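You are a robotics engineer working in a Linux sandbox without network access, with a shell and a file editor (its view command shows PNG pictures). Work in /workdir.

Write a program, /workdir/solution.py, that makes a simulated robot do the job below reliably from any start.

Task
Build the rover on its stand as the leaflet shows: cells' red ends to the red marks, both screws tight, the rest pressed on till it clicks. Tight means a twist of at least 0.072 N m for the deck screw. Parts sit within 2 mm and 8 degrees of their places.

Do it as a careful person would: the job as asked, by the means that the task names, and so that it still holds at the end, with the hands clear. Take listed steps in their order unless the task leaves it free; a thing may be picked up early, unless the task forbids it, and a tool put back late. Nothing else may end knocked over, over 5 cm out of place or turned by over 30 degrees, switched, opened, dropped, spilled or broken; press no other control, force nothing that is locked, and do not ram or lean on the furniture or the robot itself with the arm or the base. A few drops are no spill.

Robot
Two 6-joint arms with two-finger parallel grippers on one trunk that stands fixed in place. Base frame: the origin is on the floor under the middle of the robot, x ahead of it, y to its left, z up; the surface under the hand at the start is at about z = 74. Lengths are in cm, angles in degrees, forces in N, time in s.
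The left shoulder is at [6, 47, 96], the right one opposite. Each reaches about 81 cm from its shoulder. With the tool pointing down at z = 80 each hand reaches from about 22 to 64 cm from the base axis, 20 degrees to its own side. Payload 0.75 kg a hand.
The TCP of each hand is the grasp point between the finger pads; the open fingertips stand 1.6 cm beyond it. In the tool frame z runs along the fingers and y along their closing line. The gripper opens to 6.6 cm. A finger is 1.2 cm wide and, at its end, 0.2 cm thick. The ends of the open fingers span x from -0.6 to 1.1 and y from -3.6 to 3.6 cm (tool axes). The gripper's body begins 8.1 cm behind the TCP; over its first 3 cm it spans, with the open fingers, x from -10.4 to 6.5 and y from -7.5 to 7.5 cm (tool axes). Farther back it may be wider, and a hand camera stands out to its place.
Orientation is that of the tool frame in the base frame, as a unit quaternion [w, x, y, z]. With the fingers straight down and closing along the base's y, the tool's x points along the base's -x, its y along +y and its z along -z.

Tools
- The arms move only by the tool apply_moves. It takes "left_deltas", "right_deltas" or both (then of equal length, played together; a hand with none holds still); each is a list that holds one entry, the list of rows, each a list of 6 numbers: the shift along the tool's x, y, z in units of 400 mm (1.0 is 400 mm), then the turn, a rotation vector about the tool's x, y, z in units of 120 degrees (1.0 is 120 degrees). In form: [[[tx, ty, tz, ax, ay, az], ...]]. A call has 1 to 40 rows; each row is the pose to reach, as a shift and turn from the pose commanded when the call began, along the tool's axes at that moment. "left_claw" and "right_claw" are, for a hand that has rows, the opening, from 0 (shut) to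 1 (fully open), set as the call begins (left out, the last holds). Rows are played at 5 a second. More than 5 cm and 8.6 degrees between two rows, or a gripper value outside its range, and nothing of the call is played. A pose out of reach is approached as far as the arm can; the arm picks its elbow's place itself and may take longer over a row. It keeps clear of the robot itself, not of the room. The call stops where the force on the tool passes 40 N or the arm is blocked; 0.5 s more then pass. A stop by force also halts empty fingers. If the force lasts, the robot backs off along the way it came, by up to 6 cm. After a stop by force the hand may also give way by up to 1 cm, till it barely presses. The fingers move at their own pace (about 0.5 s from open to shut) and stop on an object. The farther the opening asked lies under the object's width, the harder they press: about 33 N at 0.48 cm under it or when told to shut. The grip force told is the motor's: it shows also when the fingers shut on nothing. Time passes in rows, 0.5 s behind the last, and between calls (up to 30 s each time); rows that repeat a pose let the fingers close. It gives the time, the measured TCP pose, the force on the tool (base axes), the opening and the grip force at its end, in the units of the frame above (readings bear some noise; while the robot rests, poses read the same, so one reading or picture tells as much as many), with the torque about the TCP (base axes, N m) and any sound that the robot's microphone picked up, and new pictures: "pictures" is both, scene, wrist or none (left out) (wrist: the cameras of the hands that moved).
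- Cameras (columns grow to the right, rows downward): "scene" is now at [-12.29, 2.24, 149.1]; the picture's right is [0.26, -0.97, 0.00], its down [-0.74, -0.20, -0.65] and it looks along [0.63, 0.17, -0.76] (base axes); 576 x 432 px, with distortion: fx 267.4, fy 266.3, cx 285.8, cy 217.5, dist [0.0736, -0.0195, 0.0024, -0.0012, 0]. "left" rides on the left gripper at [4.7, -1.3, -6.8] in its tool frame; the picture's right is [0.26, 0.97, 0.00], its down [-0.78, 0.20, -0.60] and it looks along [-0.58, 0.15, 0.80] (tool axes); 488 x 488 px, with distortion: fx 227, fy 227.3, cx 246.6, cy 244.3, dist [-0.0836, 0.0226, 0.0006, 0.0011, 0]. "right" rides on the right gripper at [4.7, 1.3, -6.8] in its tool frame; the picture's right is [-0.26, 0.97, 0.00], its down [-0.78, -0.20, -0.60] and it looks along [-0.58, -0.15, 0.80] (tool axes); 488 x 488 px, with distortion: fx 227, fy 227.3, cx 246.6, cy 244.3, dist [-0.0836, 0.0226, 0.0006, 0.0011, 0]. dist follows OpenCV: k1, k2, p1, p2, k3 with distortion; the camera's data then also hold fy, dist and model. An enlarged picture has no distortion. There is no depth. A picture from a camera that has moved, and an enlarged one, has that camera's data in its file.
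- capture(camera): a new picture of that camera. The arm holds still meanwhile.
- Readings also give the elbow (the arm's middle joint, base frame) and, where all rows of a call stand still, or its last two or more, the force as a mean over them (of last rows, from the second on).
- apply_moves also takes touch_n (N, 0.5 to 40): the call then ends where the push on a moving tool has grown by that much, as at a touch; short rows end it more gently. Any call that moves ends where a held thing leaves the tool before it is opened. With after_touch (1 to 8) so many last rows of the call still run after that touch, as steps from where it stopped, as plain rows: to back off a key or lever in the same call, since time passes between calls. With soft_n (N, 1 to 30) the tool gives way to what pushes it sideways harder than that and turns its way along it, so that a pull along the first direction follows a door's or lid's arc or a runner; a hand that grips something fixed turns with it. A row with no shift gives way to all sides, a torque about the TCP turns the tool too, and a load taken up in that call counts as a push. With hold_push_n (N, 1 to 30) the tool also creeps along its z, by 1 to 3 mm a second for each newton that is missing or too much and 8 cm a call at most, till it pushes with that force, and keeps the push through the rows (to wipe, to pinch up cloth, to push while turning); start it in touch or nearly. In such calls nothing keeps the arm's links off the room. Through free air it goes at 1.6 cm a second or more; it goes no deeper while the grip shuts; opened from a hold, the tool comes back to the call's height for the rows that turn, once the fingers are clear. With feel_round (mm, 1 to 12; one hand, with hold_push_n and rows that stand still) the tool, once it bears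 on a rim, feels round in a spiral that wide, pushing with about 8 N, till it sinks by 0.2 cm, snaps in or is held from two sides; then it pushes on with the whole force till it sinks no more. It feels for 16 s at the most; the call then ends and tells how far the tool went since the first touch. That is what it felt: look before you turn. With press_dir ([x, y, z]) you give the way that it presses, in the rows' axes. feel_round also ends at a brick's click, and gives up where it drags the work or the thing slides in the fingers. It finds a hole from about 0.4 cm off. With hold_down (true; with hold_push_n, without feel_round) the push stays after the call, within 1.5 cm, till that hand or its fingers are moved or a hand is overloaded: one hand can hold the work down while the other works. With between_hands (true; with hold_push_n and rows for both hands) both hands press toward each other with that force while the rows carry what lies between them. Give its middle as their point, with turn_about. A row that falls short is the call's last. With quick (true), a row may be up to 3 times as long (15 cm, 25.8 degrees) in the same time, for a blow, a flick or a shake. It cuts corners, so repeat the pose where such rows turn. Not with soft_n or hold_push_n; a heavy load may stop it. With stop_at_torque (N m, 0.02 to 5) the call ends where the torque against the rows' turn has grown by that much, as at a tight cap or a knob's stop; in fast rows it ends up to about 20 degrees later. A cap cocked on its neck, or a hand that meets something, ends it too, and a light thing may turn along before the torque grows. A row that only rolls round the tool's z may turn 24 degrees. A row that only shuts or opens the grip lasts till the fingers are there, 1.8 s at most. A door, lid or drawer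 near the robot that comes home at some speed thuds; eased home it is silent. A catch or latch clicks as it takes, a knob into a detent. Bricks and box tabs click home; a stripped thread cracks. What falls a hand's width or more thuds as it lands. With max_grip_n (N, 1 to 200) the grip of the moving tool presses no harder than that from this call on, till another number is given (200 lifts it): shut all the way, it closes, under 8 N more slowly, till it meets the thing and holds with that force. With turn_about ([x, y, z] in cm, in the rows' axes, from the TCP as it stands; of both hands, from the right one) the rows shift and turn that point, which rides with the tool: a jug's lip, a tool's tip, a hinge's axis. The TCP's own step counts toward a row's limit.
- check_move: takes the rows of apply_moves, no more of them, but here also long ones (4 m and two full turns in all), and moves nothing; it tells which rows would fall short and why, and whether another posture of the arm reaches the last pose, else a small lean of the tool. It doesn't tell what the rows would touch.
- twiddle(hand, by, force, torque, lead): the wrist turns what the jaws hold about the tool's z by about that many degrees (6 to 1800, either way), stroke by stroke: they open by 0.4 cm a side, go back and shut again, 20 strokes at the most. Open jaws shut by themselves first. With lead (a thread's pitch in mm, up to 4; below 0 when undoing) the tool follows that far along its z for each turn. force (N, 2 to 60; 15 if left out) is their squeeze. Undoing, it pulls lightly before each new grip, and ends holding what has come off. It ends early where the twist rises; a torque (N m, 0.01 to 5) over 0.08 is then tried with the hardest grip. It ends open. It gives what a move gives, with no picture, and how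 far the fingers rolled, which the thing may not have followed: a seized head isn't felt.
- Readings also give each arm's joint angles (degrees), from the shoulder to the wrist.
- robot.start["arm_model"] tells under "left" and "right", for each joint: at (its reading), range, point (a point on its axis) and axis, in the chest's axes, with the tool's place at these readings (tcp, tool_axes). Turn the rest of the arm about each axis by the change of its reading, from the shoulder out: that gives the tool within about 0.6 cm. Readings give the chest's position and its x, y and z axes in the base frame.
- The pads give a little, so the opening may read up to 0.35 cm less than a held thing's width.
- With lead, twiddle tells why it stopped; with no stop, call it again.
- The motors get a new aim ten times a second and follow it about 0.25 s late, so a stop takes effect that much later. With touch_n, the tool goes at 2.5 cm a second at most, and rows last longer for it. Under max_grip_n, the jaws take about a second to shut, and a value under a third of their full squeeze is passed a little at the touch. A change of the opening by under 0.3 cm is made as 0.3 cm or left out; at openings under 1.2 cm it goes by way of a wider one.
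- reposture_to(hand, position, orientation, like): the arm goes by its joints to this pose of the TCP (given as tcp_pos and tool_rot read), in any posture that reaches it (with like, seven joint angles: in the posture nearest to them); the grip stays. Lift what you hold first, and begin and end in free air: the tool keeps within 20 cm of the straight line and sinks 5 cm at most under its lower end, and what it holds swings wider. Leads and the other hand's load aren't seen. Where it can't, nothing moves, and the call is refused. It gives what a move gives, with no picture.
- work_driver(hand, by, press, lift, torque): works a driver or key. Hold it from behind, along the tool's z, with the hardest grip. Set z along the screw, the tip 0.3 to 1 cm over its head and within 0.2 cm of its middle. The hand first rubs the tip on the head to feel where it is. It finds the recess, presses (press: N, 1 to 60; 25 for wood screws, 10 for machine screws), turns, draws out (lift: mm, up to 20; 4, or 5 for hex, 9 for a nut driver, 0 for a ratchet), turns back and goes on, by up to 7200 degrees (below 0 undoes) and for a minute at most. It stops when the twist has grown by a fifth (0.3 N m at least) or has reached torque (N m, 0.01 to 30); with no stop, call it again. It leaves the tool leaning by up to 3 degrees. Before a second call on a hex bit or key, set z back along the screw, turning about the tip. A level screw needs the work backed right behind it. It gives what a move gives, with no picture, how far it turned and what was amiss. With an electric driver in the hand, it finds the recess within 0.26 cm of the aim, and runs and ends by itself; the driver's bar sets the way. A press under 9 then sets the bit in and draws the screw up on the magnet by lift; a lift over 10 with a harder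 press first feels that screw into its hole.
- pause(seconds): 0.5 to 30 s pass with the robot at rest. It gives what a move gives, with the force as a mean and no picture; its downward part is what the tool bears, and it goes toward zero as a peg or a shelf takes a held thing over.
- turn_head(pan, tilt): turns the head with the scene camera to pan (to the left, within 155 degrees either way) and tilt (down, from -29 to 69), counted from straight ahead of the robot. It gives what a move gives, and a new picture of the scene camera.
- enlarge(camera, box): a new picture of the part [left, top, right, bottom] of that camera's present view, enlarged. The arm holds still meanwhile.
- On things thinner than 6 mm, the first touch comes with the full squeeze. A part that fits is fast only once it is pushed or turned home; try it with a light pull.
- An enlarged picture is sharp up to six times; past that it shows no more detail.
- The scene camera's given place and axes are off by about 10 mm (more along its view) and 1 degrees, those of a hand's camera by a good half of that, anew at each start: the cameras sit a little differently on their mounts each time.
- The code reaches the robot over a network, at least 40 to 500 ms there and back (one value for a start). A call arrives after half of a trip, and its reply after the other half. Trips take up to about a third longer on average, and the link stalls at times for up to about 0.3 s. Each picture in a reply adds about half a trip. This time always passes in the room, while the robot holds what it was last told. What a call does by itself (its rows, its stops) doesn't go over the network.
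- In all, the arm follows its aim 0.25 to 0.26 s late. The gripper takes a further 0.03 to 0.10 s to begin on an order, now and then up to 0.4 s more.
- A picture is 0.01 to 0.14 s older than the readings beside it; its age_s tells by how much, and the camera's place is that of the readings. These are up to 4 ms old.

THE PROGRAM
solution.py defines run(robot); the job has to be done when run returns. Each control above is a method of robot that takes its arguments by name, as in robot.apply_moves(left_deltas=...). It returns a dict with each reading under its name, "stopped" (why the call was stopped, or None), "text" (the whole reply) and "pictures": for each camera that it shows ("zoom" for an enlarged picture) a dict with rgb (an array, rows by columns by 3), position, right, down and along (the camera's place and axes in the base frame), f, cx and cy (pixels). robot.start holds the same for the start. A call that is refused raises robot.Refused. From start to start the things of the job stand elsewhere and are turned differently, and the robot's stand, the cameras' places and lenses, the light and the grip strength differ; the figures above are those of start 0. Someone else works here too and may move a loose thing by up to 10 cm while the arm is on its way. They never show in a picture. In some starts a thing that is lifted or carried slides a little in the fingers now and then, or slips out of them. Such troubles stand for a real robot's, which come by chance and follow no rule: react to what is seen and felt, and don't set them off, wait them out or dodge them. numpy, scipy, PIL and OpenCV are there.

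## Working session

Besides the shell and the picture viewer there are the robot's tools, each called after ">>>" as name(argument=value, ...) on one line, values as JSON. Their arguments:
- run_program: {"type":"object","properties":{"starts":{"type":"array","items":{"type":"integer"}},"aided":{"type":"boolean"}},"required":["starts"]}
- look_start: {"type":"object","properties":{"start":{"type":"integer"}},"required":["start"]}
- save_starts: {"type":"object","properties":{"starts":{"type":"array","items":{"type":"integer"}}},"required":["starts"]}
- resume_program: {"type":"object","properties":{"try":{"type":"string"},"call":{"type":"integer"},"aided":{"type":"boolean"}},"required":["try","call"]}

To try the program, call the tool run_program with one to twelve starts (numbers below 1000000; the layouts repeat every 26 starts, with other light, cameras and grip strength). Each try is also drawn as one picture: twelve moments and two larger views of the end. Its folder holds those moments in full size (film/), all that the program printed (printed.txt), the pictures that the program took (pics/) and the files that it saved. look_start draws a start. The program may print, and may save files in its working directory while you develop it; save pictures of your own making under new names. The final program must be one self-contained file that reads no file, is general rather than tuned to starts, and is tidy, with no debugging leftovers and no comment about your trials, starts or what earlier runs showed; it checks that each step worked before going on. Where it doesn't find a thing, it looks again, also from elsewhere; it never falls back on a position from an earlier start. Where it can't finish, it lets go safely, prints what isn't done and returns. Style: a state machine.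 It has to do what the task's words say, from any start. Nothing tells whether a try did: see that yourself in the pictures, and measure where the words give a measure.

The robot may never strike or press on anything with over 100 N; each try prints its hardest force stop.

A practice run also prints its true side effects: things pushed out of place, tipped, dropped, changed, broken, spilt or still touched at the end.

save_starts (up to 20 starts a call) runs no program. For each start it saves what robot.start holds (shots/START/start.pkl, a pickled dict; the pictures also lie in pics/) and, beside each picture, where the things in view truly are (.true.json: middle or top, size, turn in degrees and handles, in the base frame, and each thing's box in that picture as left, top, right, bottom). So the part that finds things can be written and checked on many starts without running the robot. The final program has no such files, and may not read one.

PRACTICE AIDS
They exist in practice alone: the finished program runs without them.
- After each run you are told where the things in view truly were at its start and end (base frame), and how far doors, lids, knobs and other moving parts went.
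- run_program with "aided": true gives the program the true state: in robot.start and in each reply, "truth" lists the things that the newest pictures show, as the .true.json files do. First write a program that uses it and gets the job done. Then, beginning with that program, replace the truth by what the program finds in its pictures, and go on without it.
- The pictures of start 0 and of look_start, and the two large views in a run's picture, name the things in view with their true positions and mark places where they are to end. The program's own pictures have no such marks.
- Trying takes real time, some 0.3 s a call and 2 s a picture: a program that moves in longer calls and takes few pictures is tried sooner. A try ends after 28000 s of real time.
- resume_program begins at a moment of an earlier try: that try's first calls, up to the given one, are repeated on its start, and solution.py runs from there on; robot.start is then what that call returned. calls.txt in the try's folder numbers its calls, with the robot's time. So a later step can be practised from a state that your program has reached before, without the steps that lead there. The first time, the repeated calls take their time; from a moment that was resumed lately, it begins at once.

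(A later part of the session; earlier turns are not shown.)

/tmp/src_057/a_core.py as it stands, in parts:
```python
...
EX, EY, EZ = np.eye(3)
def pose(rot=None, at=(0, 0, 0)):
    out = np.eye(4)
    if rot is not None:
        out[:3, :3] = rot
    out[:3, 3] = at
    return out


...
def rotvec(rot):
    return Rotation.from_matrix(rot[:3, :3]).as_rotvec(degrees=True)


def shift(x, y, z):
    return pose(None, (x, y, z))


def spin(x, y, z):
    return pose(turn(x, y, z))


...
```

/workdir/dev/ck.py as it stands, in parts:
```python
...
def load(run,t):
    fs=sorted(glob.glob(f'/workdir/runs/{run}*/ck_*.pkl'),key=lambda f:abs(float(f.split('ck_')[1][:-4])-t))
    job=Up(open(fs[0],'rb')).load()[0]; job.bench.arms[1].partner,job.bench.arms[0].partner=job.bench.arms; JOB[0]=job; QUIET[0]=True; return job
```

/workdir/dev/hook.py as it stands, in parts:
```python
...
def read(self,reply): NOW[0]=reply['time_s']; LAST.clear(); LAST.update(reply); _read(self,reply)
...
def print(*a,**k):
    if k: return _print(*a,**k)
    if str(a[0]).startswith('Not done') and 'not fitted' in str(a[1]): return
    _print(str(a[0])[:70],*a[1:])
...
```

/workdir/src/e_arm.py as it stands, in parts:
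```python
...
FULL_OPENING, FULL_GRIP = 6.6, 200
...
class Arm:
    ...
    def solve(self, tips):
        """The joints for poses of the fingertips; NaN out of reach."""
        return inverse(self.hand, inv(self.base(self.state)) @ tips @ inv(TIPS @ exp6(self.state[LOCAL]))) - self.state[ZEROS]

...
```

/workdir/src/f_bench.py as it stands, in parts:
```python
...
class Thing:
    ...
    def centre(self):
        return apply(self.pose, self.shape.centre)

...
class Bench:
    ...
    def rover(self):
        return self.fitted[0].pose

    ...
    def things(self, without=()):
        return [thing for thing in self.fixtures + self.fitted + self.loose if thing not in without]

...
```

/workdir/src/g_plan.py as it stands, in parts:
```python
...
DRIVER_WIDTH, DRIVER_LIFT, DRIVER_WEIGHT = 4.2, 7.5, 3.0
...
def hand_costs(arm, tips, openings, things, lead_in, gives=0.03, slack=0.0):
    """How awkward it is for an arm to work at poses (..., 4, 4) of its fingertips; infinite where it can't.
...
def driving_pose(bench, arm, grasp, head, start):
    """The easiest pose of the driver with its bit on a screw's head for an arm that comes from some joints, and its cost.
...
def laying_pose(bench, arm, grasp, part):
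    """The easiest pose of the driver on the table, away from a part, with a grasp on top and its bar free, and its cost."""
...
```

```bash
cd /workdir && sed -n 290,560p src/g_plan.py
```

```text
            (_, side, grasp, rest), (stop, *_) = moves[:2]
            self.arm, self.cost = bench.arms[side], self.picks.costs[side, grasp] + rest[grasp]
            self.grasp, self.width = grasps.poses[grasp], grasps.widths[grasp]
            tips, self.opening = self.picks.chosen(side, grasp)
            self.pick = inv(part.pose) @ tips
            self.goal, self.direct = stop.chosen(side, grasp)[0] @ inv(self.grasp), stop is self.stops[0]

    def leaves_room(self, bench, seat, side, grasp):
        """Whether a way of fitting the part stands; one that keeps the other hand from holding the rover gets dearer."""
        stop, (tips, opening) = self.stops[0], self.stops[0].chosen(side, grasp)
        if not seat.tips_rover:
            return True
        hold, _ = holding_pose(bench, bench.arms[side], [backed(tips, stop.lead_in), tips], opening,
                               apply(bench.rover @ seat.pose, seat.spot), seat.burden)
        return hold is not None or not stop.disfavour(side, tips, 14 if seat.clicks else 7)

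    def add_stops(self, bench, grasps):
        kind, others = self.part.kind, bench.things([self.part])
        for place in free_places(bench, self.part, 9):
            for rest, risk in TABLE_RESTS[kind]:
                for t in yawed(kind, [rest], place, 20):
                    room = gaps(others, apply(t, SHAPES[kind].hull)).min()
                    if room > 1:
                        tips = grasps.around(t)
                        tips = tips if upright(kind, t) or kind not in ROUND else tips[::12].copy()
                        self.stops.append(Options(bench, tips, grasps.widths + PICK_SLACK,
                                                  grasps.costs + risk + (3 - room) / 4, grasps.gives, others))

    def cheapest(self):
        """The cheapest chain of pickings and settings down, each as options, arm, grasp and the cost of the rest."""
        costs = np.array([stop.costs for stop in self.stops])
        onward = [np.r_[0, np.full(len(costs) - 1, np.inf)]]
        for _ in range(2 if len(costs) > 1 else 0):
            carried = (costs + onward[-1][:, None, None]).min(0)
            onward.append(np.r_[0, RELAY_COST + (costs[1:] + carried).min((1, 2))])
        moves, source = [], self.picks
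        for later in onward[::-1]:
            options = costs + later[:, None, None]
            total = source.costs + options.min(0)
            if total.min() == np.inf:
                return None
            side, grasp = np.unravel_index(total.argmin(), total.shape)
            stop = self.stops[options[:, side, grasp].argmin()]
            moves += [(source, side, grasp, options.min(0)[side]), (stop, side, grasp, source.costs[side])]
            if stop is self.stops[0]:
                return moves
            source = stop


class Shift:
    """A plan to pinch a part anyhow and put it down at a free place, where it is easier to get at."""

    def __init__(self, bench, part, holder=None):
        self.part, self.width, self.direct = part, None, False
        if holder:
            self.cost, self.arm, tips, self.opening = 0, holder, holder.tips(), holder.opening + PICK_SLACK
            part.pose = tips @ holder.held()
        else:
            self.cost, self.arm, tips, self.opening = self.pinch(bench, part, bench.things())
        places, others = free_places(bench, part, 9), bench.things([part])
        if self.cost == np.inf or not places:
            self.cost = np.inf
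            return
        self.pick = self.grasp = inv(part.pose) @ tips
        to_plumb = Rotation.align_vectors([-EZ], [tips[:3, 2]])[0].as_rotvec(degrees=True)
        for share in (0, 0.33, 0.67, 1):
            tipped = spin(*share * to_plumb) @ part.pose
            points = apply(tipped, part.shape.hull)
            foot = np.r_[points.mean(0)[:2], min(points[:, 2].min(), over_table(tipped @ self.grasp, self.opening) + TABLE_TOP)]
            goals = np.array([shift(*place) @ spin(0, 0, yaw) @ shift(*-foot) @ tipped
                              for place in places for yaw in range(0, 360, 10)])
            room = np.array([gaps(others, apply(t, part.shape.hull)).min() for t in goals])
            cost, _, best = easiest([self.arm], goals @ self.grasp, self.opening, shortfall(room - 0.5, 2.5, 4), others)
            if cost < np.inf:
                self.goal = goals[best]
                return
        self.cost = np.inf

    @staticmethod
    def pinch(bench, part, things):
        """The least awkward of many pinches on the middles of a part's pieces, as cost, arm, pose and opening."""
        random, sizes = bench.random, np.diff(part.shape.bounds, axis=1)[:, 0]
        middles = np.vstack([(part.shape.bounds.mean(1) + share * sizes * np.eye(3)[sizes.argmax(1)])[sizes.min(1) > 0.3]
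                             for share in (0, 0, -0.25, 0.25)])
        neighbours = [other for other in bench.loose if other is not part and other in things]
        deep, wide = (0.48, 0.22) if part.kind == "screw" else (0.45, 0.45) if part.kind in ROUND else (0.3, 0.3)
        low, high = np.array([(-180, 115, -35, -0.3, 0.1, 1.3), (360, 180, 35, 0.3, 0.55, FULL_OPENING)])

        def poses(choices):
            """Each choice holds three angles, two depths of the bite, the opening, a half turn and a piece."""
            tips = np.tile(np.eye(4), (len(choices), 1, 1))
            tips[:, :3, :3] = Rotation.from_euler("ZYZ", choices[:, :3] + choices[:, 6:7] * EZ, degrees=True).as_matrix()
            tips[:, :3, 3] = apply(part.pose, choices[:, 7:]) + (tips[:, :3, [0, 2]] @ choices[:, 3:5, None])[..., 0]
            return tips

        def best_of(arm, choices):
            tips = poses(choices)
            across = abs(tips[:, :3, 1] @ part.pose[:3, :3])
            if part.kind in ROUND:
                across = np.c_[across @ ROUND[part.kind], np.linalg.norm(across * (1 - ROUND[part.kind]), axis=1)]
            bite = np.minimum(choices[:, 4] / deep, (0.55 - abs(choices[:, 3])) / wide)
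            jaws = tips[:, :3, 3] + np.linspace(-0.5, 0.5, 7)[:, None, None] * choices[:, 5:6] * tips[:, :3, 1]
            penalties = (8 * (1 - across.max(1)) + 8 * tips[:, 2, 1] ** 2 + 0.5 * (choices[:, 5] - 2)
                         + (30 if part.kind in ROUND else 7) * ramp(1 - bite) ** 2
                         + 16 * (0.5 - gaps(neighbours, jaws, most=0.5).min(0))
                         + 0.3 * np.linalg.norm(choices[:, 7:] - part.shape.centre, axis=1))
            cost, _, best = easiest([arm], tips, choices[:, 5], penalties, things)
            return cost, choices[best or 0]

        def drawn_by_lot(count):
            return np.c_[random.uniform(low, high, (count, 6)), random.choice((0, 180), count), random.choice(middles, count)]

        found = []
        for arm in bench.arms:
            choices = drawn_by_lot(30000)
            margins = joint_margin(arm.solve(poses(choices)))
            angles = random.choice(choices[margins >= min(-4, np.quantile(margins, 0.98)), :3], len(choices))
            cost, choice = best_of(arm, np.c_[angles, choices[:, 3:]])
            for scale in (1, 0.6, 0.3, 0.15) * int(cost < np.inf):
                choices = np.tile(choice, (1500, 1))
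                choices[1:, :6] += scale * random.normal(0, (12, 6, 10, 0.15, 0.1, 0.5), (1499, 6))
                choices[:, :6] = np.clip(choices[:, :6], low, high)
                cost, choice = best_of(arm, choices)
            found.append((cost, arm, poses(choice[None])[0], choice[5]))
        return min(found, key=lambda option: option[0])


def shift_plan(bench, part):
    """The best plan to shift a part, or, if that makes it much easier, first one that is in the way."""
    plan = Shift(bench, part)
    for other in sorted(bench.loose, key=lambda other: norm(other.centre - part.centre)):
        if plan.cost > AWKWARD and other is not part and norm(other.centre - part.centre) < 20 and other.shifts < 2:
            if Shift.pinch(bench, part, bench.things([other]))[0] + 3 < plan.cost:
                first = Shift(bench, other)
                if first.cost < plan.cost:
                    return first
    return plan


def best_plan(bench, parts, seat, shunned=()):
    """The best plan for any of some like parts; grasps like the shunned ones are avoided."""
    best = min((Plan(bench, part, seat, False, shunned) for part in parts), key=lambda plan: plan.cost)
    if best.cost > RELAY_COST + 3:
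        best = min([best] + [Plan(bench, part, seat, True, shunned) for part in parts], key=lambda plan: plan.cost)
    for part in parts:
        if best.cost == np.inf:
            holder = next((arm for arm in bench.arms if arm.load is part), None)
            best = Shift(bench, part, holder) if holder else shift_plan(bench, part)
    return best


def pressing_pose(arms, points, penalties, way, things):
    """The easiest pose of shut fingertips that press along a way on one of some points, as cost, arm, pose and point."""
    angles = np.array(list(itertools.product(range(0, 360, 20), (0, 14, 28, 40, 50, 60), range(0, 360, 30))))
    tips = np.tile(np.eye(4), (len(angles), 1, 1))
    tips[:, :3, :3] = (Rotation.align_vectors([way], [EZ])[0] * Rotation.from_euler("ZYZ", angles, degrees=True)).as_matrix()
    tips[:, :3, 3] = -np.clip(3 * tips[:, :3, 0] @ way, -0.5, 0.5)[:, None] * tips[:, :3, 0]
    awkward = angles[:, 1] ** 2 / 900 + 3 * abs(tips[:, :3, 1] @ way)
    placed = np.concatenate([shift(*point) @ tips for point in points])
    cost, arm, best = easiest(arms, backed(placed, 0.45 * way), 0, np.add.outer(penalties, awkward).ravel(), things, 2 * way)
    return (cost, arm, placed[best], best // len(tips)) if arm else (cost, None, None, None)


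def holding_spots(bench):
    return np.array([apply(thing.pose, spot) for thing in bench.fitted for spot in HOLDS.get(thing.kind, ())])


def holding_pose(bench, arm, poses, opening, place, force):
    """Where and how hard the other hand holds the rover down while an arm goes through some poses and presses at a place.

    The force, in the rover's frame, may stray; it must not tip the rover over any edge of what the stand bears."""
    spots, place = holding_spots(bench), apply(inv(bench.rover), place)
    outward, reach = BORNE[:, :2], BORNE[:, 2]
    forces = force + STRAY_FORCE * np.vstack([normals(force), -normals(force)])
    moments = ((place[2] + 0.3) * forces[:, :2] @ outward.T - forces[:, 2:] * (outward @ place[:2] - reach)).max(0)
    local = apply(inv(bench.rover), spots)
    levers = reach - local[:, :2] @ outward.T - STRAY_SLOPE * (local[:, 2:] + 0.3)
    needed = np.maximum(moments / np.maximum(levers, 0.3), 0).max(1)
    things = bench.things() + [thing for tips in poses + [backed(poses[-1], way_in(poses[-1]))]
                               for thing in obstacles(arm, arm.solve(tips), opening)]
    _, helper, tips, best = pressing_pose([arm.partner], spots, needed / 3 + 6 * ramp(0.6 - levers.min(1)), -EZ, things)
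    return (tips, np.clip(needed[best] + 5, 10, 22)) if helper else (None, 0)


def clamping_poses(bench, arm, seat):
    """Poses in which an arm grips the middle of the bumper's bar, one finger midway between the posts, as cost and pose."""
    things, tilts = [thing for thing in bench.things() if thing.kind != seat.kind], np.arange(-5, 16, 2.5)
    for yaw in (0, 180):
        tips = np.array([bench.rover @ seat.pose @ shift(0, -1.27, 3.2) @ spin(0, 0, yaw) @ spin(0, 180 - tilt, 0)
                         @ shift(0.19, 0, 2.2) for tilt in tilts])
        cost, _, best = easiest([arm], tips, seat.span, abs(tilts - 5) / 5, things)
        yield cost, tips[best or 0]


def poking_pose(bench, seat, spot):
    """The arm and the pose with which to press on a spot of a part, best so that the other hand can hold the rover."""
    found, way = [], bench.rover[:3, :3] @ seat.way
    for arm in bench.arms:
        for cost, tips in clamping_poses(bench, arm, seat) if seat.span else [
                pressing_pose([arm], [spot], [0], way, bench.things())[::2]]:
            if cost < np.inf:
                unheld = seat.tips_rover and holding_pose(bench, arm, [tips], seat.span, spot, seat.burden)[0] is None
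                found.append((cost + 14 * unheld + bench.random.random(), arm, tips))
    return min(found, key=lambda option: option[0], default=(0, None, None))[1:]


def driving_pose(bench, arm, grasp, head, start):
    """The easiest pose of the driver with its bit on a screw's head for an arm that comes from some joints, and its cost.

    The wrist should not swing the driver about on the way, and the elbow should stay bent."""
    poses = np.array([shift(*head) @ spin(0, 0, yaw) for yaw in range(0, 360, 5)])
    joints = np.nan_to_num(arm.solve(poses @ grasp))
    penalties = (abs(joints - start)[:, 3:].max(1) / 70) ** 2 + 2 * ramp((65 - joints[:, 2]) / 30) ** 2
    cost, _, best = easiest([arm], poses @ grasp, DRIVER_WIDTH, penalties, bench.things([bench.driver]))
    return poses[best or 0], cost


def laying_pose(bench, arm, grasp, part):
    """The easiest pose of the driver on the table, away from a part, with a grasp on top and its bar free, and its cost."""
    down, things = np.round(unit(grasp[:3, 2] * [1, 1, 0])), bench.things([bench.driver])
    rest = shift(0, 0, DRIVER_WIDTH / 2) @ pose(np.array([EZ, np.cross(EZ, down), -down])) @ shift(0, 0, -14)
    poses = np.array([t for place in free_places(bench, bench.driver, 9) for t in yawed("driver", [rest], place, 20)])
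    axes = poses[:, :3, 3] + np.arange(0, 23, 2)[:, None, None] * poses[:, :3, 2]
    room = np.minimum(gaps(things, axes, 2.5), bench.inside(axes) + 1).min(0)
    far = np.linalg.norm((poses @ grasp)[:, :2, 3] - SHOULDER[arm.hand][:2], axis=1) / 20
    near = 20 * ramp(1 - np.linalg.norm(axes - part.centre, axis=2).min(0) / 18)
    cost, _, best = easiest([arm], poses @ grasp, FULL_OPENING, shortfall(room - 0.5, 2.5, 6) + far + near, things)
    return poses[best or 0], cost if down @ EY >= 0 else np.inf


def hidden_by_driver(bench, part):
    """Whether a part would be much easier to get at with the driver out of its holder."""
    if bench.driver.perched or norm(part.centre - bench.holder.centre) > 20:
        return False
    return Shift.pinch(bench, part, bench.things([bench.driver]))[0] + 5 < Shift.pinch(bench, part, bench.things())[0]


def driver_grasp(bench, heads, hidden):
    """An arm and a grasp on the driver's side with which it gets to the screws, and from which its camera sees the bit.

    If a part is hidden by the driver, the grasp also serves to lay it down."""
    found = []
    for arm, yaw, tilt, height, bite in itertools.product(bench.arms, range(0, 360, 90), range(40, 95, 10), (13.3, 15.3),
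                                                          (0.9, 1.5)):
        grasp = shift(0, 0, height) @ spin(0, 0, yaw) @ spin(0, 180 - tilt, 0) @ spin(0, 0, 180) @ shift(0, 0, bite)
        eye = apply(grasp, arm.mount[:3, 3])
        cost = hand_costs(arm, (bench.driver.pose @ grasp)[None], FULL_OPENING, bench.things(), -DRIVER_LIFT * EZ)[0]
        cost += 8 * ramp((0.26 - abs(eye[:2]).max() / eye[2]) / 0.08) + (1.5 - bite)
        if bench.driver.perched:
            cost += hand_costs(arm, (bench.driver_home @ grasp)[None], FULL_OPENING, bench.things(), -DRIVER_LIFT * EZ)[0]
        if hidden and cost < np.inf:
            cost += laying_pose(bench, arm, grasp, hidden)[1]
        driver = bench.driver.pose
        for head in heads:
            if cost < np.inf:
                driver, more = driving_pose(bench, arm, grasp, head, arm.solve(driver @ grasp))
                cost += more
        found.append((cost, arm, grasp))
    cost, arm, grasp = min(found, key=lambda option: option[0])
    if cost == np.inf:
        raise Trouble("there is no way to bring the driver to the screws")
    return arm, grasp
```

View /workdir/runs/066_start69/film.png

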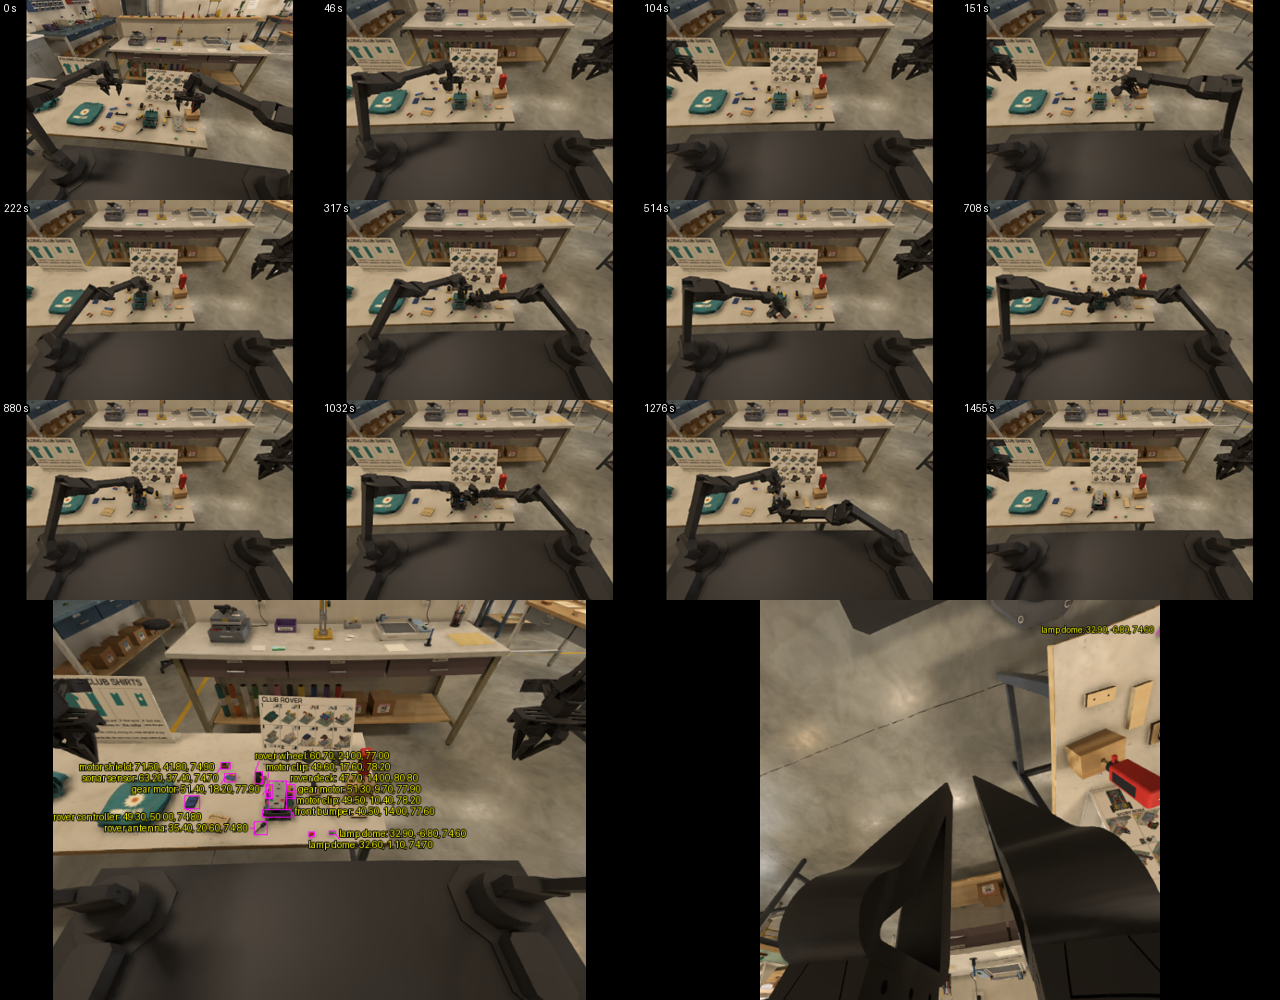

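```bash
cd /workdir && cat src/f_bench.py
```

```text
# ---------------------------------------------------------------- the bench

class Thing:
    def __init__(self, kind, t, shape=None, margin=0.0):
        self.kind, self.pose, self.shape, self.margin = kind, t, shape or SHAPES[kind], margin
        self.inspected, self.perched, self.vetted, self.driven, self.shifts = False, False, False, False, 0

    @property
    def centre(self):
        return apply(self.pose, self.shape.centre)

    @property
    def points(self):
        return apply(self.pose, self.shape.hull)


class Spheres:
    """A shape that is made of spheres, to keep clear of."""

    def __init__(self, centres, radii):
        self.centres, self.radii = centres, radii
        self.points = np.vstack([centres - radii[:, None], centres + radii[:, None]])

    def distance(self, points):
        return (cdist(points, self.centres) - self.radii).min(1)


def obstacles(arm, joints, opening=None):
    """An arm and its load at some joints, as things for the other arm to keep clear of."""
    centres, radii = arm.spheres(joints, opening, False)
    load = [Thing(arm.load.kind, arm.tips(joints) @ arm.held(), margin=0.5)] if arm.load else []
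    return [Thing("arm", np.eye(4), Spheres(centres, radii + 0.7))] + load


def drawn(things):
    return [(thing.shape, thing.pose) for thing in things]


def gaps(things, centres, radii=0.0, most=3.0):
    """How far spheres (..., 3) are from the nearest of the things."""
    flat, radii = centres.reshape(-1, 3), np.broadcast_to(radii, centres.shape[:-1]).ravel()
    out = np.full(len(flat), most)
    for thing in things:
        points = apply(thing.pose, thing.shape.points)
        near = np.arange(len(flat))
        for axis, low, high in zip(range(3), points.min(0), points.max(0)):
            near = near[abs(flat[near, axis] - (low + high) / 2) - thing.margin < (high - low) / 2 + radii[near] + out[near]]
        if len(near):
            distances = thing.shape.distance(apply(inv(thing.pose), flat[near]))
            out[near] = np.minimum(out[near], distances - radii[near] - thing.margin)
    return out.reshape(centres.shape[:-1])


def sweep(arm, start, goal):
    """The joints on a way between two postures: straight for the tool if the arm can do that."""
    joints = np.linspace(start, goal, int(abs(goal - start) @ [0.6, 0.6, 0.4, 0.25, 0.25, 0.15]) + 3)
    tools = forward(arm.hand, joints)
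    tools[:, :3, 3] = np.linspace(tools[0, :3, 3], tools[-1, :3, 3], len(tools))
    straight = inverse(arm.hand, tools)
    least = min(0, joint_margin(start), joint_margin(goal)) - 0.01
    feasible = joint_margin(straight).min() > least and abs(np.diff(straight, axis=0)).max() < 6
    return straight if feasible and not overtaxes(arm, straight) else joints


def overtaxes(arm, path):
    """Whether a path asks an overloaded shoulder to rise."""
    return np.minimum(np.diff(path[:, 1]), 0) @ arm.overloaded(path[:-1]) < -0.3


def reliefs(joints):
    """Postures near one that overloads the shoulder: the elbow raises the hand, and the wrist swings it in."""
    return [(*joints[:2], joints[2] - rise, roll, pitch, joints[5] + joints[3] - roll) for rise in (3, 6, 10)
            for roll, pitch in [joints[3:5], *itertools.product((-90, 90), (45, 65, 85, 105))]]


GRIP_DOUBTS, WATCH_DOUBTS, SLID_DOUBTS = np.array([(0.15, 0.04, 0.15, 1.5, 4, 1.5), (0.25, 0.1, 0.25, 2, 6, 2),
                                                   (0.6, 0.04, 0.6, 3, 18, 3)])
ASKEW = 1.5  # degrees


class Bench:
    """What is known about the things on the bench, and how the arms get round them."""

    def __init__(self, robot):
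        self.robot, self.scene, self.eye = robot, Camera(robot, "scene"), None
        self.arms = [Arm(robot, hand) for hand in HANDS]
        self.arms[1].partner, self.arms[0].partner = self.arms
        self.fixtures = self.body()
        self.loose, self.fitted, self.built, self.outline, self.holder, self.driver = [], [], None, None, None, None
        self.random, self.calibrated, self.askew, self.driver_home = np.random.default_rng(0), False, None, None

    @property
    def rover(self):
        return self.fitted[0].pose

    def body(self):
        """The robot's own trunk, where the arms' bases have turned out to be."""
        bases = [arm.base(arm.state) for arm in self.arms]
        return [Thing("platform", shift(*np.mean([base[:3, 3] for base in bases], 0)), margin=3.2)] + [
            Thing("turret", base @ shift(*SHOULDER[hand]), margin=2.2) for base, hand in zip(bases, HANDS)]

    def hiding(self, arm):
        """What of the arms may hide things from a hand's camera."""
        return arm.hiding() + ([] if arm.partner.parked else arm.partner.hiding())

    def things(self, without=()):
        return [thing for thing in self.fixtures + self.fitted + self.loose if thing not in without]

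    def lumps(self):
        return [thing for thing in self.fixtures if thing.kind == "lump"]

    def add_lump(self, over, x, y):
        """Notes a low thing on the table, which stretches so far to the sides under a pose."""
        place = shift(*over[:2, 3], TABLE_TOP) @ spin(0, 0, rotvec(over)[2])
        self.fixtures.append(Thing("lump", place, Shape(box((-x, x), (-y, y), (0, 1.2), "wood")), -0.2))

    def inside(self, places):
        """How far places lie within the part of the table on which the job is laid out."""
        return -(places[..., :2] @ self.outline[:, :2].T + self.outline[:, 2]).max(-1)

    @staticmethod
    def allowed(places):
        return (places[:, 0] > 17) & (places[:, 0] < 80) & (abs(places[:, 1]) < 70)

    def overview(self):
        """One large view of the bench, put together from enlarged pictures of the scene camera."""
        focal, centre, image = 1200.0, np.array([1020.0, 620.0]), np.zeros((1000, 2040, 3), np.float32)

        def spread_out(picture, slopes):
            source = np.float32(slopes * picture["f"] + [picture["cx"] - 0.5, picture["cy"] - 0.5])
            return cv2.remap(picture["rgb"], source, None, cv2.INTER_CUBIC, borderMode=cv2.BORDER_REPLICATE)

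        whole = self.scene.enlarged((np.array([(0, 0), (2040, 1000)]) - centre) / focal)
        for left, top in itertools.product(range(0, 2040, 510), range(0, 1000, 334)):
            tile = image[top:top + 334, left:left + 510]
            slopes = (np.dstack(np.meshgrid(*map(np.arange, tile.shape[1::-1]))) + [left, top] - centre) / focal
            picture = self.scene.enlarged(np.array([slopes[y, x] - 0.02 * np.array([2 * x + 1, 2 * y + 1])
                                                    for x in (0, -1) for y in (0, -1)]))
            tile[:] = spread_out(picture, slopes)
            tile *= np.median((spread_out(whole, slopes[::4, ::4]).sum(2) + 1.0) / (tile[::4, ::4].sum(2) + 1))
        view = View(image, focal, centre, camera_pose(picture) if self.eye is None else self.eye)
        (left, top), (right, bottom) = view.pixels([(62, 30, TABLE_TOP), (32, -15, TABLE_TOP)]).astype(int)
        middle = image[top:bottom, left:right]
        self.scene.tint = table_tint(middle)
        view.image = image * np.float32(balanced(middle, self.scene.tint).mean((0, 1)) / middle.mean((0, 1)))
        return view

    def best_of(self, view, kind, guess_lists, reach, spread, least):
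        fits = [locate(view, SHAPES[kind], guesses, reach, spread, drawn(self.things())) for guesses in guess_lists]
        best = max(filter(None, fits), key=lambda fit: fit.score, default=None)
        if not best or best.score < least:
            raise Trouble(f"the {kind} is not in sight")
        return best.pose

    def find_station(self, view):
        """Finds the chassis, levels the view by it, and finds the things that stay where they are."""
        del self.fixtures[3:], self.fitted[:]
        height = TABLE_TOP + PLATE_HEIGHT
        places = seeds(view, "teal", 9, height, drawn(self.things()), self.allowed, 4)
        seen = self.best_of(view, "chassis", [
            [shift(*place + (view.eye[:3, 3] - place) * nearer) @ spin(0, 0, yaw) for yaw in range(-110, -69, 5)
             for nearer in (-0.03, 0, 0.03)] for place in places], 5, (3, 3, 3, 1, 1, 3), 0.6)
        place = view.ground(view.pixels(seen[None, :3, 3]), height)[0]
        rover = shift(*place) @ spin(0, 0, rotvec(seen)[2])
        self.eye = view.eye = rover @ inv(seen) @ view.eye
        self.add_to_rover(Thing("chassis", rover))
        self.fixtures.append(Thing("stand", rover))
        self.fixtures.append(Thing("leaflet", self.best_of(view, "leaflet", [
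            [rover @ shift(x, y, -PLATE_HEIGHT) @ spin(0, 0, yaw) for yaw in range(-28, 29, 4)]
            for x in (-9, 0, 9) for y in (19, 28)], 7, (3, 3, 0.3, 0.5, 0.5, 3), 0.1)))
        places = seeds(view, "red", 7, TABLE_TOP + 18, drawn(self.things()), lambda p: p[:, 0] < 80, 3)
        holder = self.best_of(view, "driver in holder", [yawed("holder", [np.eye(4)], place, 8) for place in places],
                              4, (3, 3, 0.3, 0.5, 0.5, 10), 0.5)
        self.holder, self.driver = Thing("holder", holder), Thing("driver", holder @ IN_HOLDER)
        self.fixtures += [self.holder, self.driver]

    def candidates(self, view, kind, count, rests, least, hiding=()):
        """Up to so many parts of a kind that a view shows and that are not known yet, the likeliest first."""
        small = kind == "screw"
        solid_things = [thing for thing in self.things() if thing.kind != "lump" or small]
        fits, found = [], []

        def allowed(places):
            return self.allowed(places) & (gaps(solid_things, places) > (0.9 if small else -9))

        for fit in search(view, kind, rests, drawn(self.things()) + list(hiding), allowed, count + 14):
            part = Thing(kind, laid(kind, fit.pose))
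            seen = view.pixels(apply(fit.pose, part.shape.centre[None]))
            part.pose[:3, 3] += view.ground(seen, part.centre[2])[0] - part.centre
            if fit.score > least and gaps(solid_things, part.points).min() > (0.5 if small else -0.5):
                fits.append((fit.score, part))
                found = []
                for score, other in sorted(fits, key=lambda pair: -pair[0]):
                    if all(norm(other.centre - rival.centre) > 1 for _, rival in found):
                        found.append((score, other))
                if not small and sum(score > 0.8 for score, _ in found) >= count:
                    break
        return [part for _, part in found[:count]]

    def perched_candidates(self, view, kind, hiding):
        """Parts of a kind that a view shows lying anyhow, on the table or on other things, the likeliest first."""
        shape, things, eye = SHAPES[kind], self.things(), view.eye[:3, 3]
        others, found, leaflet = drawn(things) + hiding, [], [thing for thing in things if thing.kind == "leaflet"]
        flat = np.array(yawed(kind, RESTS[kind], (0, 0), 5))[:, :3, :3]
        tipped = Rotation.from_rotvec(self.random.normal(0, 0.25, (400, 3))).as_matrix() @ self.random.choice(flat, 400)
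        turns = np.vstack([tipped, Rotation.random(300, self.random).as_matrix()])
        outlines = (shape.hull - shape.centre) @ np.swapaxes(turns, 1, 2)
        for place in seeds(view, LOOKS[kind][0], patch_size(shape), TABLE_TOP, others, self.allowed, 3, True):
            centres = place + np.arange(0, 14, 0.3)[:, None] * unit(eye - place)
            points = centres[:, None, None] + outlines[:, ::2]
            sunk = np.minimum(gaps(things, points, most=0.1), points[..., 2] - TABLE_TOP).min(2) < -0.15
            lowest = np.minimum(len(centres) - sunk[::-1].argmax(0), len(centres) - 1) * sunk.any(0)
            guesses = [pose(rot, centres[k] - rot @ shape.centre) for rot, k in zip(turns, lowest)]
            fit = locate(view, shape, guesses, 0.3 + 0.6 * shape.radius, (2, 2, 1, 15, 15, 15), others, 12)
            if (fit and fit.score > 0.5 and fit.share > 0.3 and gaps(leaflet, apply(fit.pose, shape.centre)) > 1.5
                    and not explained(view, shape, fit.pose, others)):
                found.append((fit.score, Thing(kind, fit.pose)))
                found[-1][1].perched = True
        return [part for _, part in sorted(found, key=lambda pair: -pair[0])]

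    def missing(self, kind):
        return KIT[kind] - sum(thing.kind == kind for thing in self.things() + [arm.load for arm in self.arms if arm.load])

    def survey(self, view):
        """Finds the loose parts afresh."""
        self.loose = []
        self.fixtures = [thing for thing in self.fixtures if thing.kind != "lump"]
        for rests, least in ((USUAL_RESTS, 0.6), (RESTS, 0.52)):
            for kind in KIT:
                if kind == "bumper" and rests is USUAL_RESTS:
                    self.fixtures += [Thing("lump", np.eye(4), shape, -0.2)
                                      for shape in lumps(view, drawn(self.things()), self.allowed)]
                if self.missing(kind) > 0:
                    self.loose += self.candidates(view, kind, self.missing(kind), rests[kind], least)
        for part in self.loose:
            if part.kind == "deck" and part.centre[2] > TABLE_TOP + 1.3:  # it hides the rest on which it lies
                self.add_lump(part.pose, 1.9, 5.5)
        if self.outline is None:
            edges = table_edges(view, self.rover[:3, 3], np.array([thing.centre for thing in self.loose + self.fixtures[3:7]]))
            self.outline = np.vstack([ConvexHull(np.vstack([thing.points[:, :2] for thing in self.things()[3:]])).equations,
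                                      edges + 4.5 * EZ])

    def room(self, arm, joints, opening=None, without=()):
        """The least distance of an arm, at joints (..., 6), from the table, the things and the other arm."""
        other, (centres, radii) = arm.partner, arm.spheres(joints, opening)
        things = self.things(without) + ([] if other.parked else obstacles(other, other.joints))
        return np.minimum(gaps(things, centres, radii, 4.0), centres[..., 2] - radii - TABLE_TOP).min(-1)

    def route(self, arm, goal, opening=None):
        """Paths that lead an arm to a posture, clear of everything; a load is kept low and over the table."""
        if joint_margin(goal) < -2:
            raise Trouble(f"the {arm.hand} arm can't reach")
        ends = np.array([arm.joints, goal])
        end_room, end_places = self.room(arm, ends, opening), arm.tips(ends)[:, :3, 3]

        def spare(joints, wanted):
            away = np.linalg.norm(arm.tips(joints)[:, None, :3, 3] - end_places, axis=2)
            near_ends = (end_room - 0.15 + away * np.maximum(0.15, 0.035 * away)).min(1)
            return self.room(arm, joints, opening) - np.minimum(wanted, near_ends)

        lifted = [arm.solve(shift(0, 0, up) @ tips) for tips in arm.tips(ends) for up in (2, 5, 10)]
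        leaning = [q - (0, lean, 0, 0, 0, 0) for q in np.linspace(*ends, 5) for lean in (3, 7, 13, 21, 32)]
        stray = ends[0] + self.random.random((60, 6)) * (goal - ends[0]) + self.random.normal(
            (0, -12, 0, 0, 0, 0), (10, 12, 15, 25, 20, 25), (60, 6))
        ways = np.vstack([lifted, leaning, stray, *map(reliefs, ends[arm.overloaded(ends)])])
        ways = ways[joint_margin(ways) > 2]
        for wanted in (3.0, 2.0, 1.0, 0.3):
            nodes = np.vstack([ends, ways[spare(ways, wanted) > 0]])
            places = arm.tips(nodes)[:, :3, 3]
            costs = np.linalg.norm(places[:, None] - places, axis=2) + 0.1 * abs(nodes[:, None] - nodes).sum(2) + 2
            if arm.load:
                costs[:, 2:] += np.maximum(places[2:, 2] - end_places[:, 2].max(), 0) + 20 * (self.inside(places[2:]) < 0)
            queue, reached = [(0.0, 0.0, [0])], {}
            for _ in range(400):
                while queue and queue[0][2][-1] in reached:
                    heapq.heappop(queue)
                if not queue:
                    break
                _, spent, trail = heapq.heappop(queue)
                last = trail[-1]
                path = sweep(arm, nodes[trail[-2]], nodes[last]) if last else None
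                if last and ((wanted > 0.3 and overtaxes(arm, path)) or spare(path, wanted).min() < 0):
                    continue
                reached[last] = path
                if last == 1:
                    return [reached[k] for k in trail[1:]]
                for k in set(range(len(nodes))) - set(reached):
                    heapq.heappush(queue, (spent + costs[last, k] + costs[k, 1], spent + costs[last, k], trail + [k]))
        raise Trouble(f"there is no free way for the {arm.hand} arm")

    def go(self, arm, joints, opening=None):
        widest = arm.opening if opening is None else max(opening, arm.opening)
        paths = self.route(arm, joints, widest)
        arm.parked = False
        arm.follow(paths, opening=opening, room=lambda path: self.room(arm, path, widest))

    def park(self, arm):
        """Takes an arm out of the way and out of the scene camera's sight."""
        rest = inverse(arm.hand, shift(32, SHOULDER[arm.hand][1] * 50 / 47, 112) @ spin(0, 180, 0))
        if not arm.parked and self.fitted:
            self.go(arm, rest)
        elif not arm.parked:
            arm.follow([sweep(arm, arm.joints, rest)])
        if not arm.in_step:
            arm.renew_aim()
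        arm.parked = True

    def viewpoints(self, arm, point, distances, tilts=(0, 20, 40, 55)):
        """Free postures in which the fingers point at a place from some way off."""
        turns = [spin(0, 0, way) @ spin(0, 180 - tilt, 0) @ spin(0, 0, roll) for tilt in tilts
                 for way in range(0, 360 if tilt else 1, 30) for roll in range(0, 360, 30)]
        joints = arm.solve(np.array([shift(*point) @ t @ shift(0, 0, -d) for t in turns for d in distances]))
        joints = joints[(joint_margin(joints) > 8) & (joints[:, 2] > 30)]
        return joints[self.room(arm, joints) > 2.5]

    def go_and_face(self, arm, point, distances, like=None):
        """Brings a hand's camera to bear on a point, in a posture like a given one."""
        joints = self.viewpoints(arm, point, distances)
        if not len(joints):
            raise Trouble(f"the {arm.hand} arm can't get a view")
        like = arm.joints if like is None else like
        self.go(arm, joints[(np.linalg.norm(joints - like, axis=1) + 100 * arm.tips(joints)[:, 2, 2]).argmin()])

    def see_fingers(self, arm):
        """Learns how a hand's camera sits from where it shows the fingertips."""
        (shape, tips), eye = arm.fingers()[0], arm.eye()

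        def predict(state):
            return eye @ inv(arm.lens(state))

        view = arm.camera.look(eye, apply(tips, shape.points), 0.8)
        fit = locate(view, shape, [tips], 1.0, arm.spread(predict, shape.centre) + np.diag([0.01] * 3 + [0.1] * 3),
                     arm.fingers()[1:])
        if fit and fit.score > 0.6:
            arm.learn(predict, fit.pose, fit.information, shape.centre, (0.03, 0.5))

    def see(self, arm, shape, predict, points, hiding, least, view=None, vet=None):
        """Finds a shape whose pose depends on what is known of an arm, and learns from it. Gives the fit, or None."""
        expected, size = predict(arm.state), 0.8 if shape is SHAPES["bit"] else shape.radius
        spread = 2 * arm.spread(predict, shape.centre) + np.diag([0.03] * 3 + [0.3] * 3)
        reach = min(2 * np.sqrt(np.trace(spread[:3, :3])), 5)
        view = view or arm.camera.look(arm.eye(), points, min(reach, 3))
        fit = None
        for count, tries in ((6, 3), (24, 8)):
            steps = [np.zeros(6), *self.random.multivariate_normal(np.zeros(6), spread, count)]
            found = locate(view, shape, [nudged(expected, apply(expected, shape.centre), step) for step in steps],
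                           reach, spread, hiding, tries, True)
            fit = max(filter(None, (fit, found)), key=lambda some: some.score, default=None)
            if fit and fit.score > (0.68 if shape is self.built else 0.78):
                break
        if vet:
            vet(view, fit)
        if fit and shape is self.built and path_lengths(np.array([expected, fit.pose]), 0.22, 0.8)[0] < 1:
            least -= 0.14 if fit.share > 0.3 else 0.08
        if not fit or fit.score < least:
            return None
        sight = np.r_[apply(fit.pose, shape.centre) - view.eye[:3, 3], 0, 0, 0] * 0.025 / size
        noise = np.linalg.inv(fit.information + 1e-4 * np.eye(6)) + np.outer(sight, sight)
        arm.learn(predict, fit.pose, np.linalg.inv(noise), shape.centre, (0.012, 0.08 + 2.5 / size ** 2))
        return fit

    def see_rover(self, arm, view=None):
        """Learns where an arm is from a view of the rover, unless that turns out to sit askew."""
        eye, rover, hiding = arm.eye(), self.rover, self.hiding(arm) + drawn(self.loose)

        def vet(view, fit):
            if not self.calibrated or (fit and fit.score > 0.56 and angle_between(fit.pose[:3, 2], EZ) < ASKEW):
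                return
            for reach, yaws in ((0.8, [0]), (2.4, (0, -5, 5, -10, 10))):
                guesses = [rover @ spin(x, y, z) for z, x, y in itertools.product(yaws, (0, -3, 3), (0, -3, 3))]
                fit = locate(view, self.built, guesses, reach, (0.4 * reach,) * 2 + (0.4, 4, 4, 2 * reach), hiding, 6, True)
                if fit and fit.score > 0.6 and fit.share > 0.2:
                    if angle_between(fit.pose[:3, 2], EZ) > ASKEW:
                        self.askew = fit.pose
                        raise Trouble("the rover sits askew on its stand")
                    return arm.shaken(rover[:3, 3], 3 * reach)

        return self.see(arm, self.built, lambda state: eye @ inv(arm.eye(state)) @ rover, apply(rover, self.built.hull),
                        hiding, 0.56, view, vet)

    def see_load(self, arm, doubts):
        """Learns how the load sits in the fingers."""
        eye, shape = arm.eye(), arm.load.shape
        arm.carry(arm.load, arm.held(), doubts)
        return self.see(arm, shape, lambda state: eye @ inv(arm.lens(state)) @ arm.held(state),
                        apply(arm.tips() @ arm.held(), shape.hull), arm.fingers() + drawn(self.things()),
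                        0.6 if arm.load.kind == "screw" else 0.42)

    def see_bit(self, arm):
        """Learns where the tip of the driver is in the fingers."""
        eye, driver = arm.eye(), arm.tips() @ arm.held()
        return self.see(arm, SHAPES["bit"], lambda state: eye @ inv(arm.lens(state)) @ arm.held(state),
                        apply(driver, SHAPES["bit"].hull), arm.fingers() + [(SHAPES["handle"], driver)], 0.7)

    def watch_load(self, arm, view):
        """Learns where the load is, or the tip of the driver, from a view of the other hand's camera."""
        shape, least, hiding = arm.load.shape, 0.6, arm.fingers() + arm.partner.fingers() + drawn(self.things())
        if arm.load is self.driver:
            shape, least, hiding = SHAPES["bit"], 0.72, hiding + [(SHAPES["handle"], arm.tips() @ arm.held())]
        return self.see(arm, shape, lambda state: arm.tips(None, state) @ arm.held(state), None, hiding, least, view)

    def see_part(self, arm, part, reach):
        """Finds a loose part anew within a reach of where it was; a wide reach allows for any turn. True if it is there."""
        eye, shape, kind = arm.eye(), part.shape, part.kind
        view = arm.camera.look(eye, part.points, reach + 0.4)
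        propped = kind in PROPPED or (kind == "cell" and gaps(self.lumps(), part.points).min() < 0.2)
        guesses, toppled, slope = [part.pose], [], 10 if part.perched else 6 if propped else 1.5
        if reach > 1 and not part.perched:
            for t in yawed(kind, RESTS[kind], part.centre, 10 if shape.radius > 4 else 15):
                (guesses if angle_between(t[2, :3], laid(kind, part.pose)[2, :3]) < 5 else toppled).append(t)
        others, spread = arm.hiding() + drawn(self.things([part])), (reach, reach, 0.3 + 0.4 * part.perched, slope, slope, 10)
        fit, rival = (some and locate(view, shape, some, reach, spread, others, 6) for some in (guesses, toppled))
        fit = rival if rival and (not fit or rival.score > fit.score + 0.05) else fit
        if not fit or fit.score < (0.55 if kind == "screw" else 0.48) or fit.share < 0.25 or (
                part.perched and explained(view, shape, fit.pose, others)):
            return False
        mirror = fit.pose @ spin(0, 180, 0)
        if kind == "motor" and abs(mirror[2, 2]) > 0.7 and shaft_sign(view, mirror) > shaft_sign(view, fit.pose) + 1:
            fit.pose = mirror
            if reach <= 1:
                part.pose, part.inspected = mirror, False
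                return False
        seen, rest = inv(eye) @ fit.pose, laid(kind, fit.pose)
        part.perched &= path_lengths(np.array([rest, fit.pose]), 0.4, 8)[0] > 1
        if part.perched or propped:
            part.pose = untwisted(kind, fit.pose, part.pose)
        else:
            doubt = np.diag(np.square([30, 30, 1.0 if kind == "screw" else 0.08, 1.5, 1.5, 90]))
            doubt += np.linalg.inv(fit.information + 1e-4 * np.eye(6))
            arm.learn(lambda state: eye @ inv(arm.eye(state)) @ rest, fit.pose, np.linalg.inv(doubt), shape.centre)
            part.pose = laid(kind, arm.eye() @ seen)
            ray = apply(arm.eye() @ seen, shape.centre) - arm.eye()[:3, 3]
            part.pose[:3, 3] += arm.eye()[:3, 3] + ray * (part.centre[2] - arm.eye()[2, 3]) / ray[2] - part.centre
        part.inspected = True
        return True

    def add_to_rover(self, part):
        self.fitted.append(part)
        self.built = Shape([piece for thing in self.fitted if thing.kind != "screw"
                            for piece in moved(inv(self.rover) @ thing.pose, SOLIDS[thing.kind])])
```

```bash
cd /workdir && cat dev/ck.py; grep "CK call" runs/066_start69/notes.txt | tail -14; grep -v "^   #\|CK call\| R \| P " runs/066_start69/notes.txt | grep "^pick" | cut -c1-140
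```

```text
# exec'd helper: load a checkpoint offline
import os,sys,glob
_cwd=os.getcwd(); os.makedirs('/tmp/w',exist_ok=True); os.chdir('/tmp/w')
exec(''.join(open(f).read() for f in sorted(glob.glob('/workdir/src/*.py')))+open('/workdir/dev/hook.py').read())
os.chdir(_cwd); print=_print
def load(run,t):
    fs=sorted(glob.glob(f'/workdir/runs/{run}*/ck_*.pkl'),key=lambda f:abs(float(f.split('ck_')[1][:-4])-t))
    job=Up(open(fs[0],'rb')).load()[0]; job.bench.arms[1].partner,job.bench.arms[0].partner=job.bench.arms; JOB[0]=job; QUIET[0]=True; return job
CK call 461
CK call 481
CK call 522
CK call 563
CK call 567
CK call 571
CK call 575
CK call 579
CK call 583
CK call 587
CK call 591
CK call 595
CK call 599
CK call 603
pick t189 w132 motor left cost 6.7 direct False red dome tilt 23>23 wNone at [58. 11. 75.]
pick t255 w170 motor left cost 0.1 direct True motor tilt 10>10 w1.87 at [43.  3. 75.]
pick t345 w216 motor left cost 0.6 direct True motor tilt 10>10 w1.87 at [46. 26. 75.]
pick t428 w290 clip left cost 12.2 direct False clip tilt 30>60 w3.4 at [32. 51. 75.]
pick t491 w319 clip left cost 0.0 direct True clip tilt 0>0 w3.4 at [30. 15. 75.]
pick t591 w380 clip left cost 21.4 direct False clip tilt 20>20 w2.7 at [62. 19. 75.]
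pick t648 w403 clip left cost 6.5 direct True clip tilt 40>50 w3.4 at [30. 15. 75.]
pick t747 w458 cell left cost 0.5 direct True cell tilt 7>0 w1.85 at [53. 51. 75.]
pick t797 w484 cell left cost 4.6 direct True cell tilt 22>0 w1.85 at [37. 39. 75.]
pick t843 w505 cell left cost 4.8 direct True cell tilt 13>0 w1.85 at [37. 39. 75.]
pick t902 w535 bumper left cost 1.6 direct True bumper tilt 10>10 w2.28 at [48. 42. 75.]
pick t1067 w629 deck right cost 8.6 direct False deck tilt 10>10 w5.79 at [44. -7. 76.]
pick t1120 w652 deck left cost 0.6 direct True deck tilt 10>10 w5.79 at [39.  2. 75.]
pick t1219 w715 screw right cost 8.6 direct True screw tilt 11>70 w0.9 at [ 30. -17.  74.]
```

```bash
cd /workdir && cat > dev/t80.py <<'E'
exec(open('/workdir/dev/ck.py').read())
job=load('066_start69',1328); b=job.bench
print(job.hidden and job.hidden.centre, job.slack_screws and [s.centre for s in job.slack_screws])
print('driver',b.driver.pose[:3,3], rotvec(b.driver.pose), 'rover',b.rover[:3,3])
for t in b.things(): print(t.kind,t.centre.round(1), end='; ')
print()
hidden=job.hidden
heads=[s.pose[:3,3] for s in job.slack_screws]
for arm, yaw, tilt, height, bite in itertools.product(b.arms, range(0, 360, 90), range(40, 95, 10), (13.3, 15.3),(0.9, 1.5)):
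    grasp = shift(0, 0, height) @ spin(0, 0, yaw) @ spin(0, 180 - tilt, 0) @ spin(0, 0, 180) @ shift(0, 0, bite)
    cost = hand_costs(arm, (b.driver.pose @ grasp)[None], FULL_OPENING, b.things(), -DRIVER_LIFT * EZ)[0]
    if cost<np.inf:
        print(arm.hand,yaw,tilt,height,bite,round(cost,1),'lay',laying_pose(b,arm,grasp,hidden)[1],'drive',[driving_pose(b,arm,grasp,h,arm.solve(b.driver.pose@grasp))[1] for h in heads])
E
python3 dev/t80.py 2>&1 | tail -40
```

```text
right 90 50 13.3 0.9 4.8 lay inf drive [np.float64(2.1940882075435253)]
right 90 50 15.3 0.9 1.1 lay inf drive [np.float64(2.2779591049619388)]
right 90 50 15.3 1.5 2.6 lay inf drive [np.float64(2.576417588863855)]
right 90 60 13.3 0.9 2.7 lay inf drive [np.float64(1.691166403472002)]
right 90 60 13.3 1.5 4.3 lay inf drive [np.float64(1.8360396357598483)]
right 90 60 15.3 0.9 0.9 lay inf drive [np.float64(1.725608133632381)]
right 90 60 15.3 1.5 2.2 lay inf drive [np.float64(1.8788105117594416)]
right 90 70 13.3 0.9 0.7 lay inf drive [np.float64(1.0932415722634805)]
right 90 70 13.3 1.5 0.8 lay inf drive [np.float64(1.152706996991512)]
right 90 70 15.3 0.9 0.7 lay inf drive [np.float64(1.1747776115204593)]
right 90 70 15.3 1.5 0.8 lay inf drive [np.float64(1.246984602257364)]
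right 90 80 13.3 0.9 1.2 lay inf drive [np.float64(1.2859137547162818)]
right 90 80 13.3 1.5 1.4 lay inf drive [np.float64(1.2898839852790653)]
right 90 80 15.3 0.9 1.2 lay inf drive [np.float64(1.280505704449178)]
right 90 80 15.3 1.5 1.4 lay inf drive [np.float64(1.2861053113178846)]
right 90 90 13.3 0.9 4.8 lay inf drive [np.float64(2.5802324705892725)]
right 90 90 13.3 1.5 4.7 lay inf drive [np.float64(2.5891974990544737)]
right 90 90 15.3 0.9 2.5 lay inf drive [np.float64(2.5910455060226663)]
right 90 90 15.3 1.5 2.7 lay inf drive [np.float64(2.6008725254402054)]
right 180 40 15.3 0.9 2.4 lay inf drive [inf]
right 180 40 15.3 1.5 2.7 lay inf drive [inf]
right 180 50 13.3 0.9 5.8 lay inf drive [np.float64(2.360554073511182)]
right 180 50 15.3 0.9 1.9 lay inf drive [np.float64(2.6096712914049744)]
right 180 50 15.3 1.5 2.3 lay inf drive [np.float64(2.8821833069627396)]
right 180 60 13.3 0.9 1.7 lay inf drive [np.float64(1.1335655442223573)]
right 180 60 13.3 1.5 2.0 lay inf drive [np.float64(1.2591843456417997)]
right 180 60 15.3 0.9 1.7 lay inf drive [np.float64(1.2593149115078717)]
right 180 60 15.3 1.5 1.9 lay inf drive [np.float64(1.4001149964574382)]
right 180 70 13.3 0.9 1.5 lay inf drive [np.float64(1.0042818775129934)]
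right 180 70 13.3 1.5 1.9 lay inf drive [np.float64(1.0512066094234813)]
right 180 70 15.3 0.9 1.5 lay inf drive [np.float64(1.0399831293847495)]
right 180 70 15.3 1.5 1.9 lay inf drive [np.float64(1.0840136461370484)]
right 180 80 13.3 0.9 1.6 lay inf drive [np.float64(1.5601869405301474)]
right 180 80 13.3 1.5 2.3 lay inf drive [np.float64(1.6047262434284764)]
right 180 80 15.3 0.9 1.6 lay inf drive [np.float64(1.5836246113378767)]
right 180 80 15.3 1.5 2.3 lay inf drive [np.float64(1.6314978741826862)]
right 180 90 13.3 0.9 2.7 lay inf drive [np.float64(2.8595072295539845)]
right 180 90 13.3 1.5 3.5 lay inf drive [np.float64(2.901110179072119)]
right 180 90 15.3 0.9 2.7 lay inf drive [np.float64(2.877963103240302)]
right 180 90 15.3 1.5 3.5 lay inf drive [np.float64(2.917730212834642)]
```

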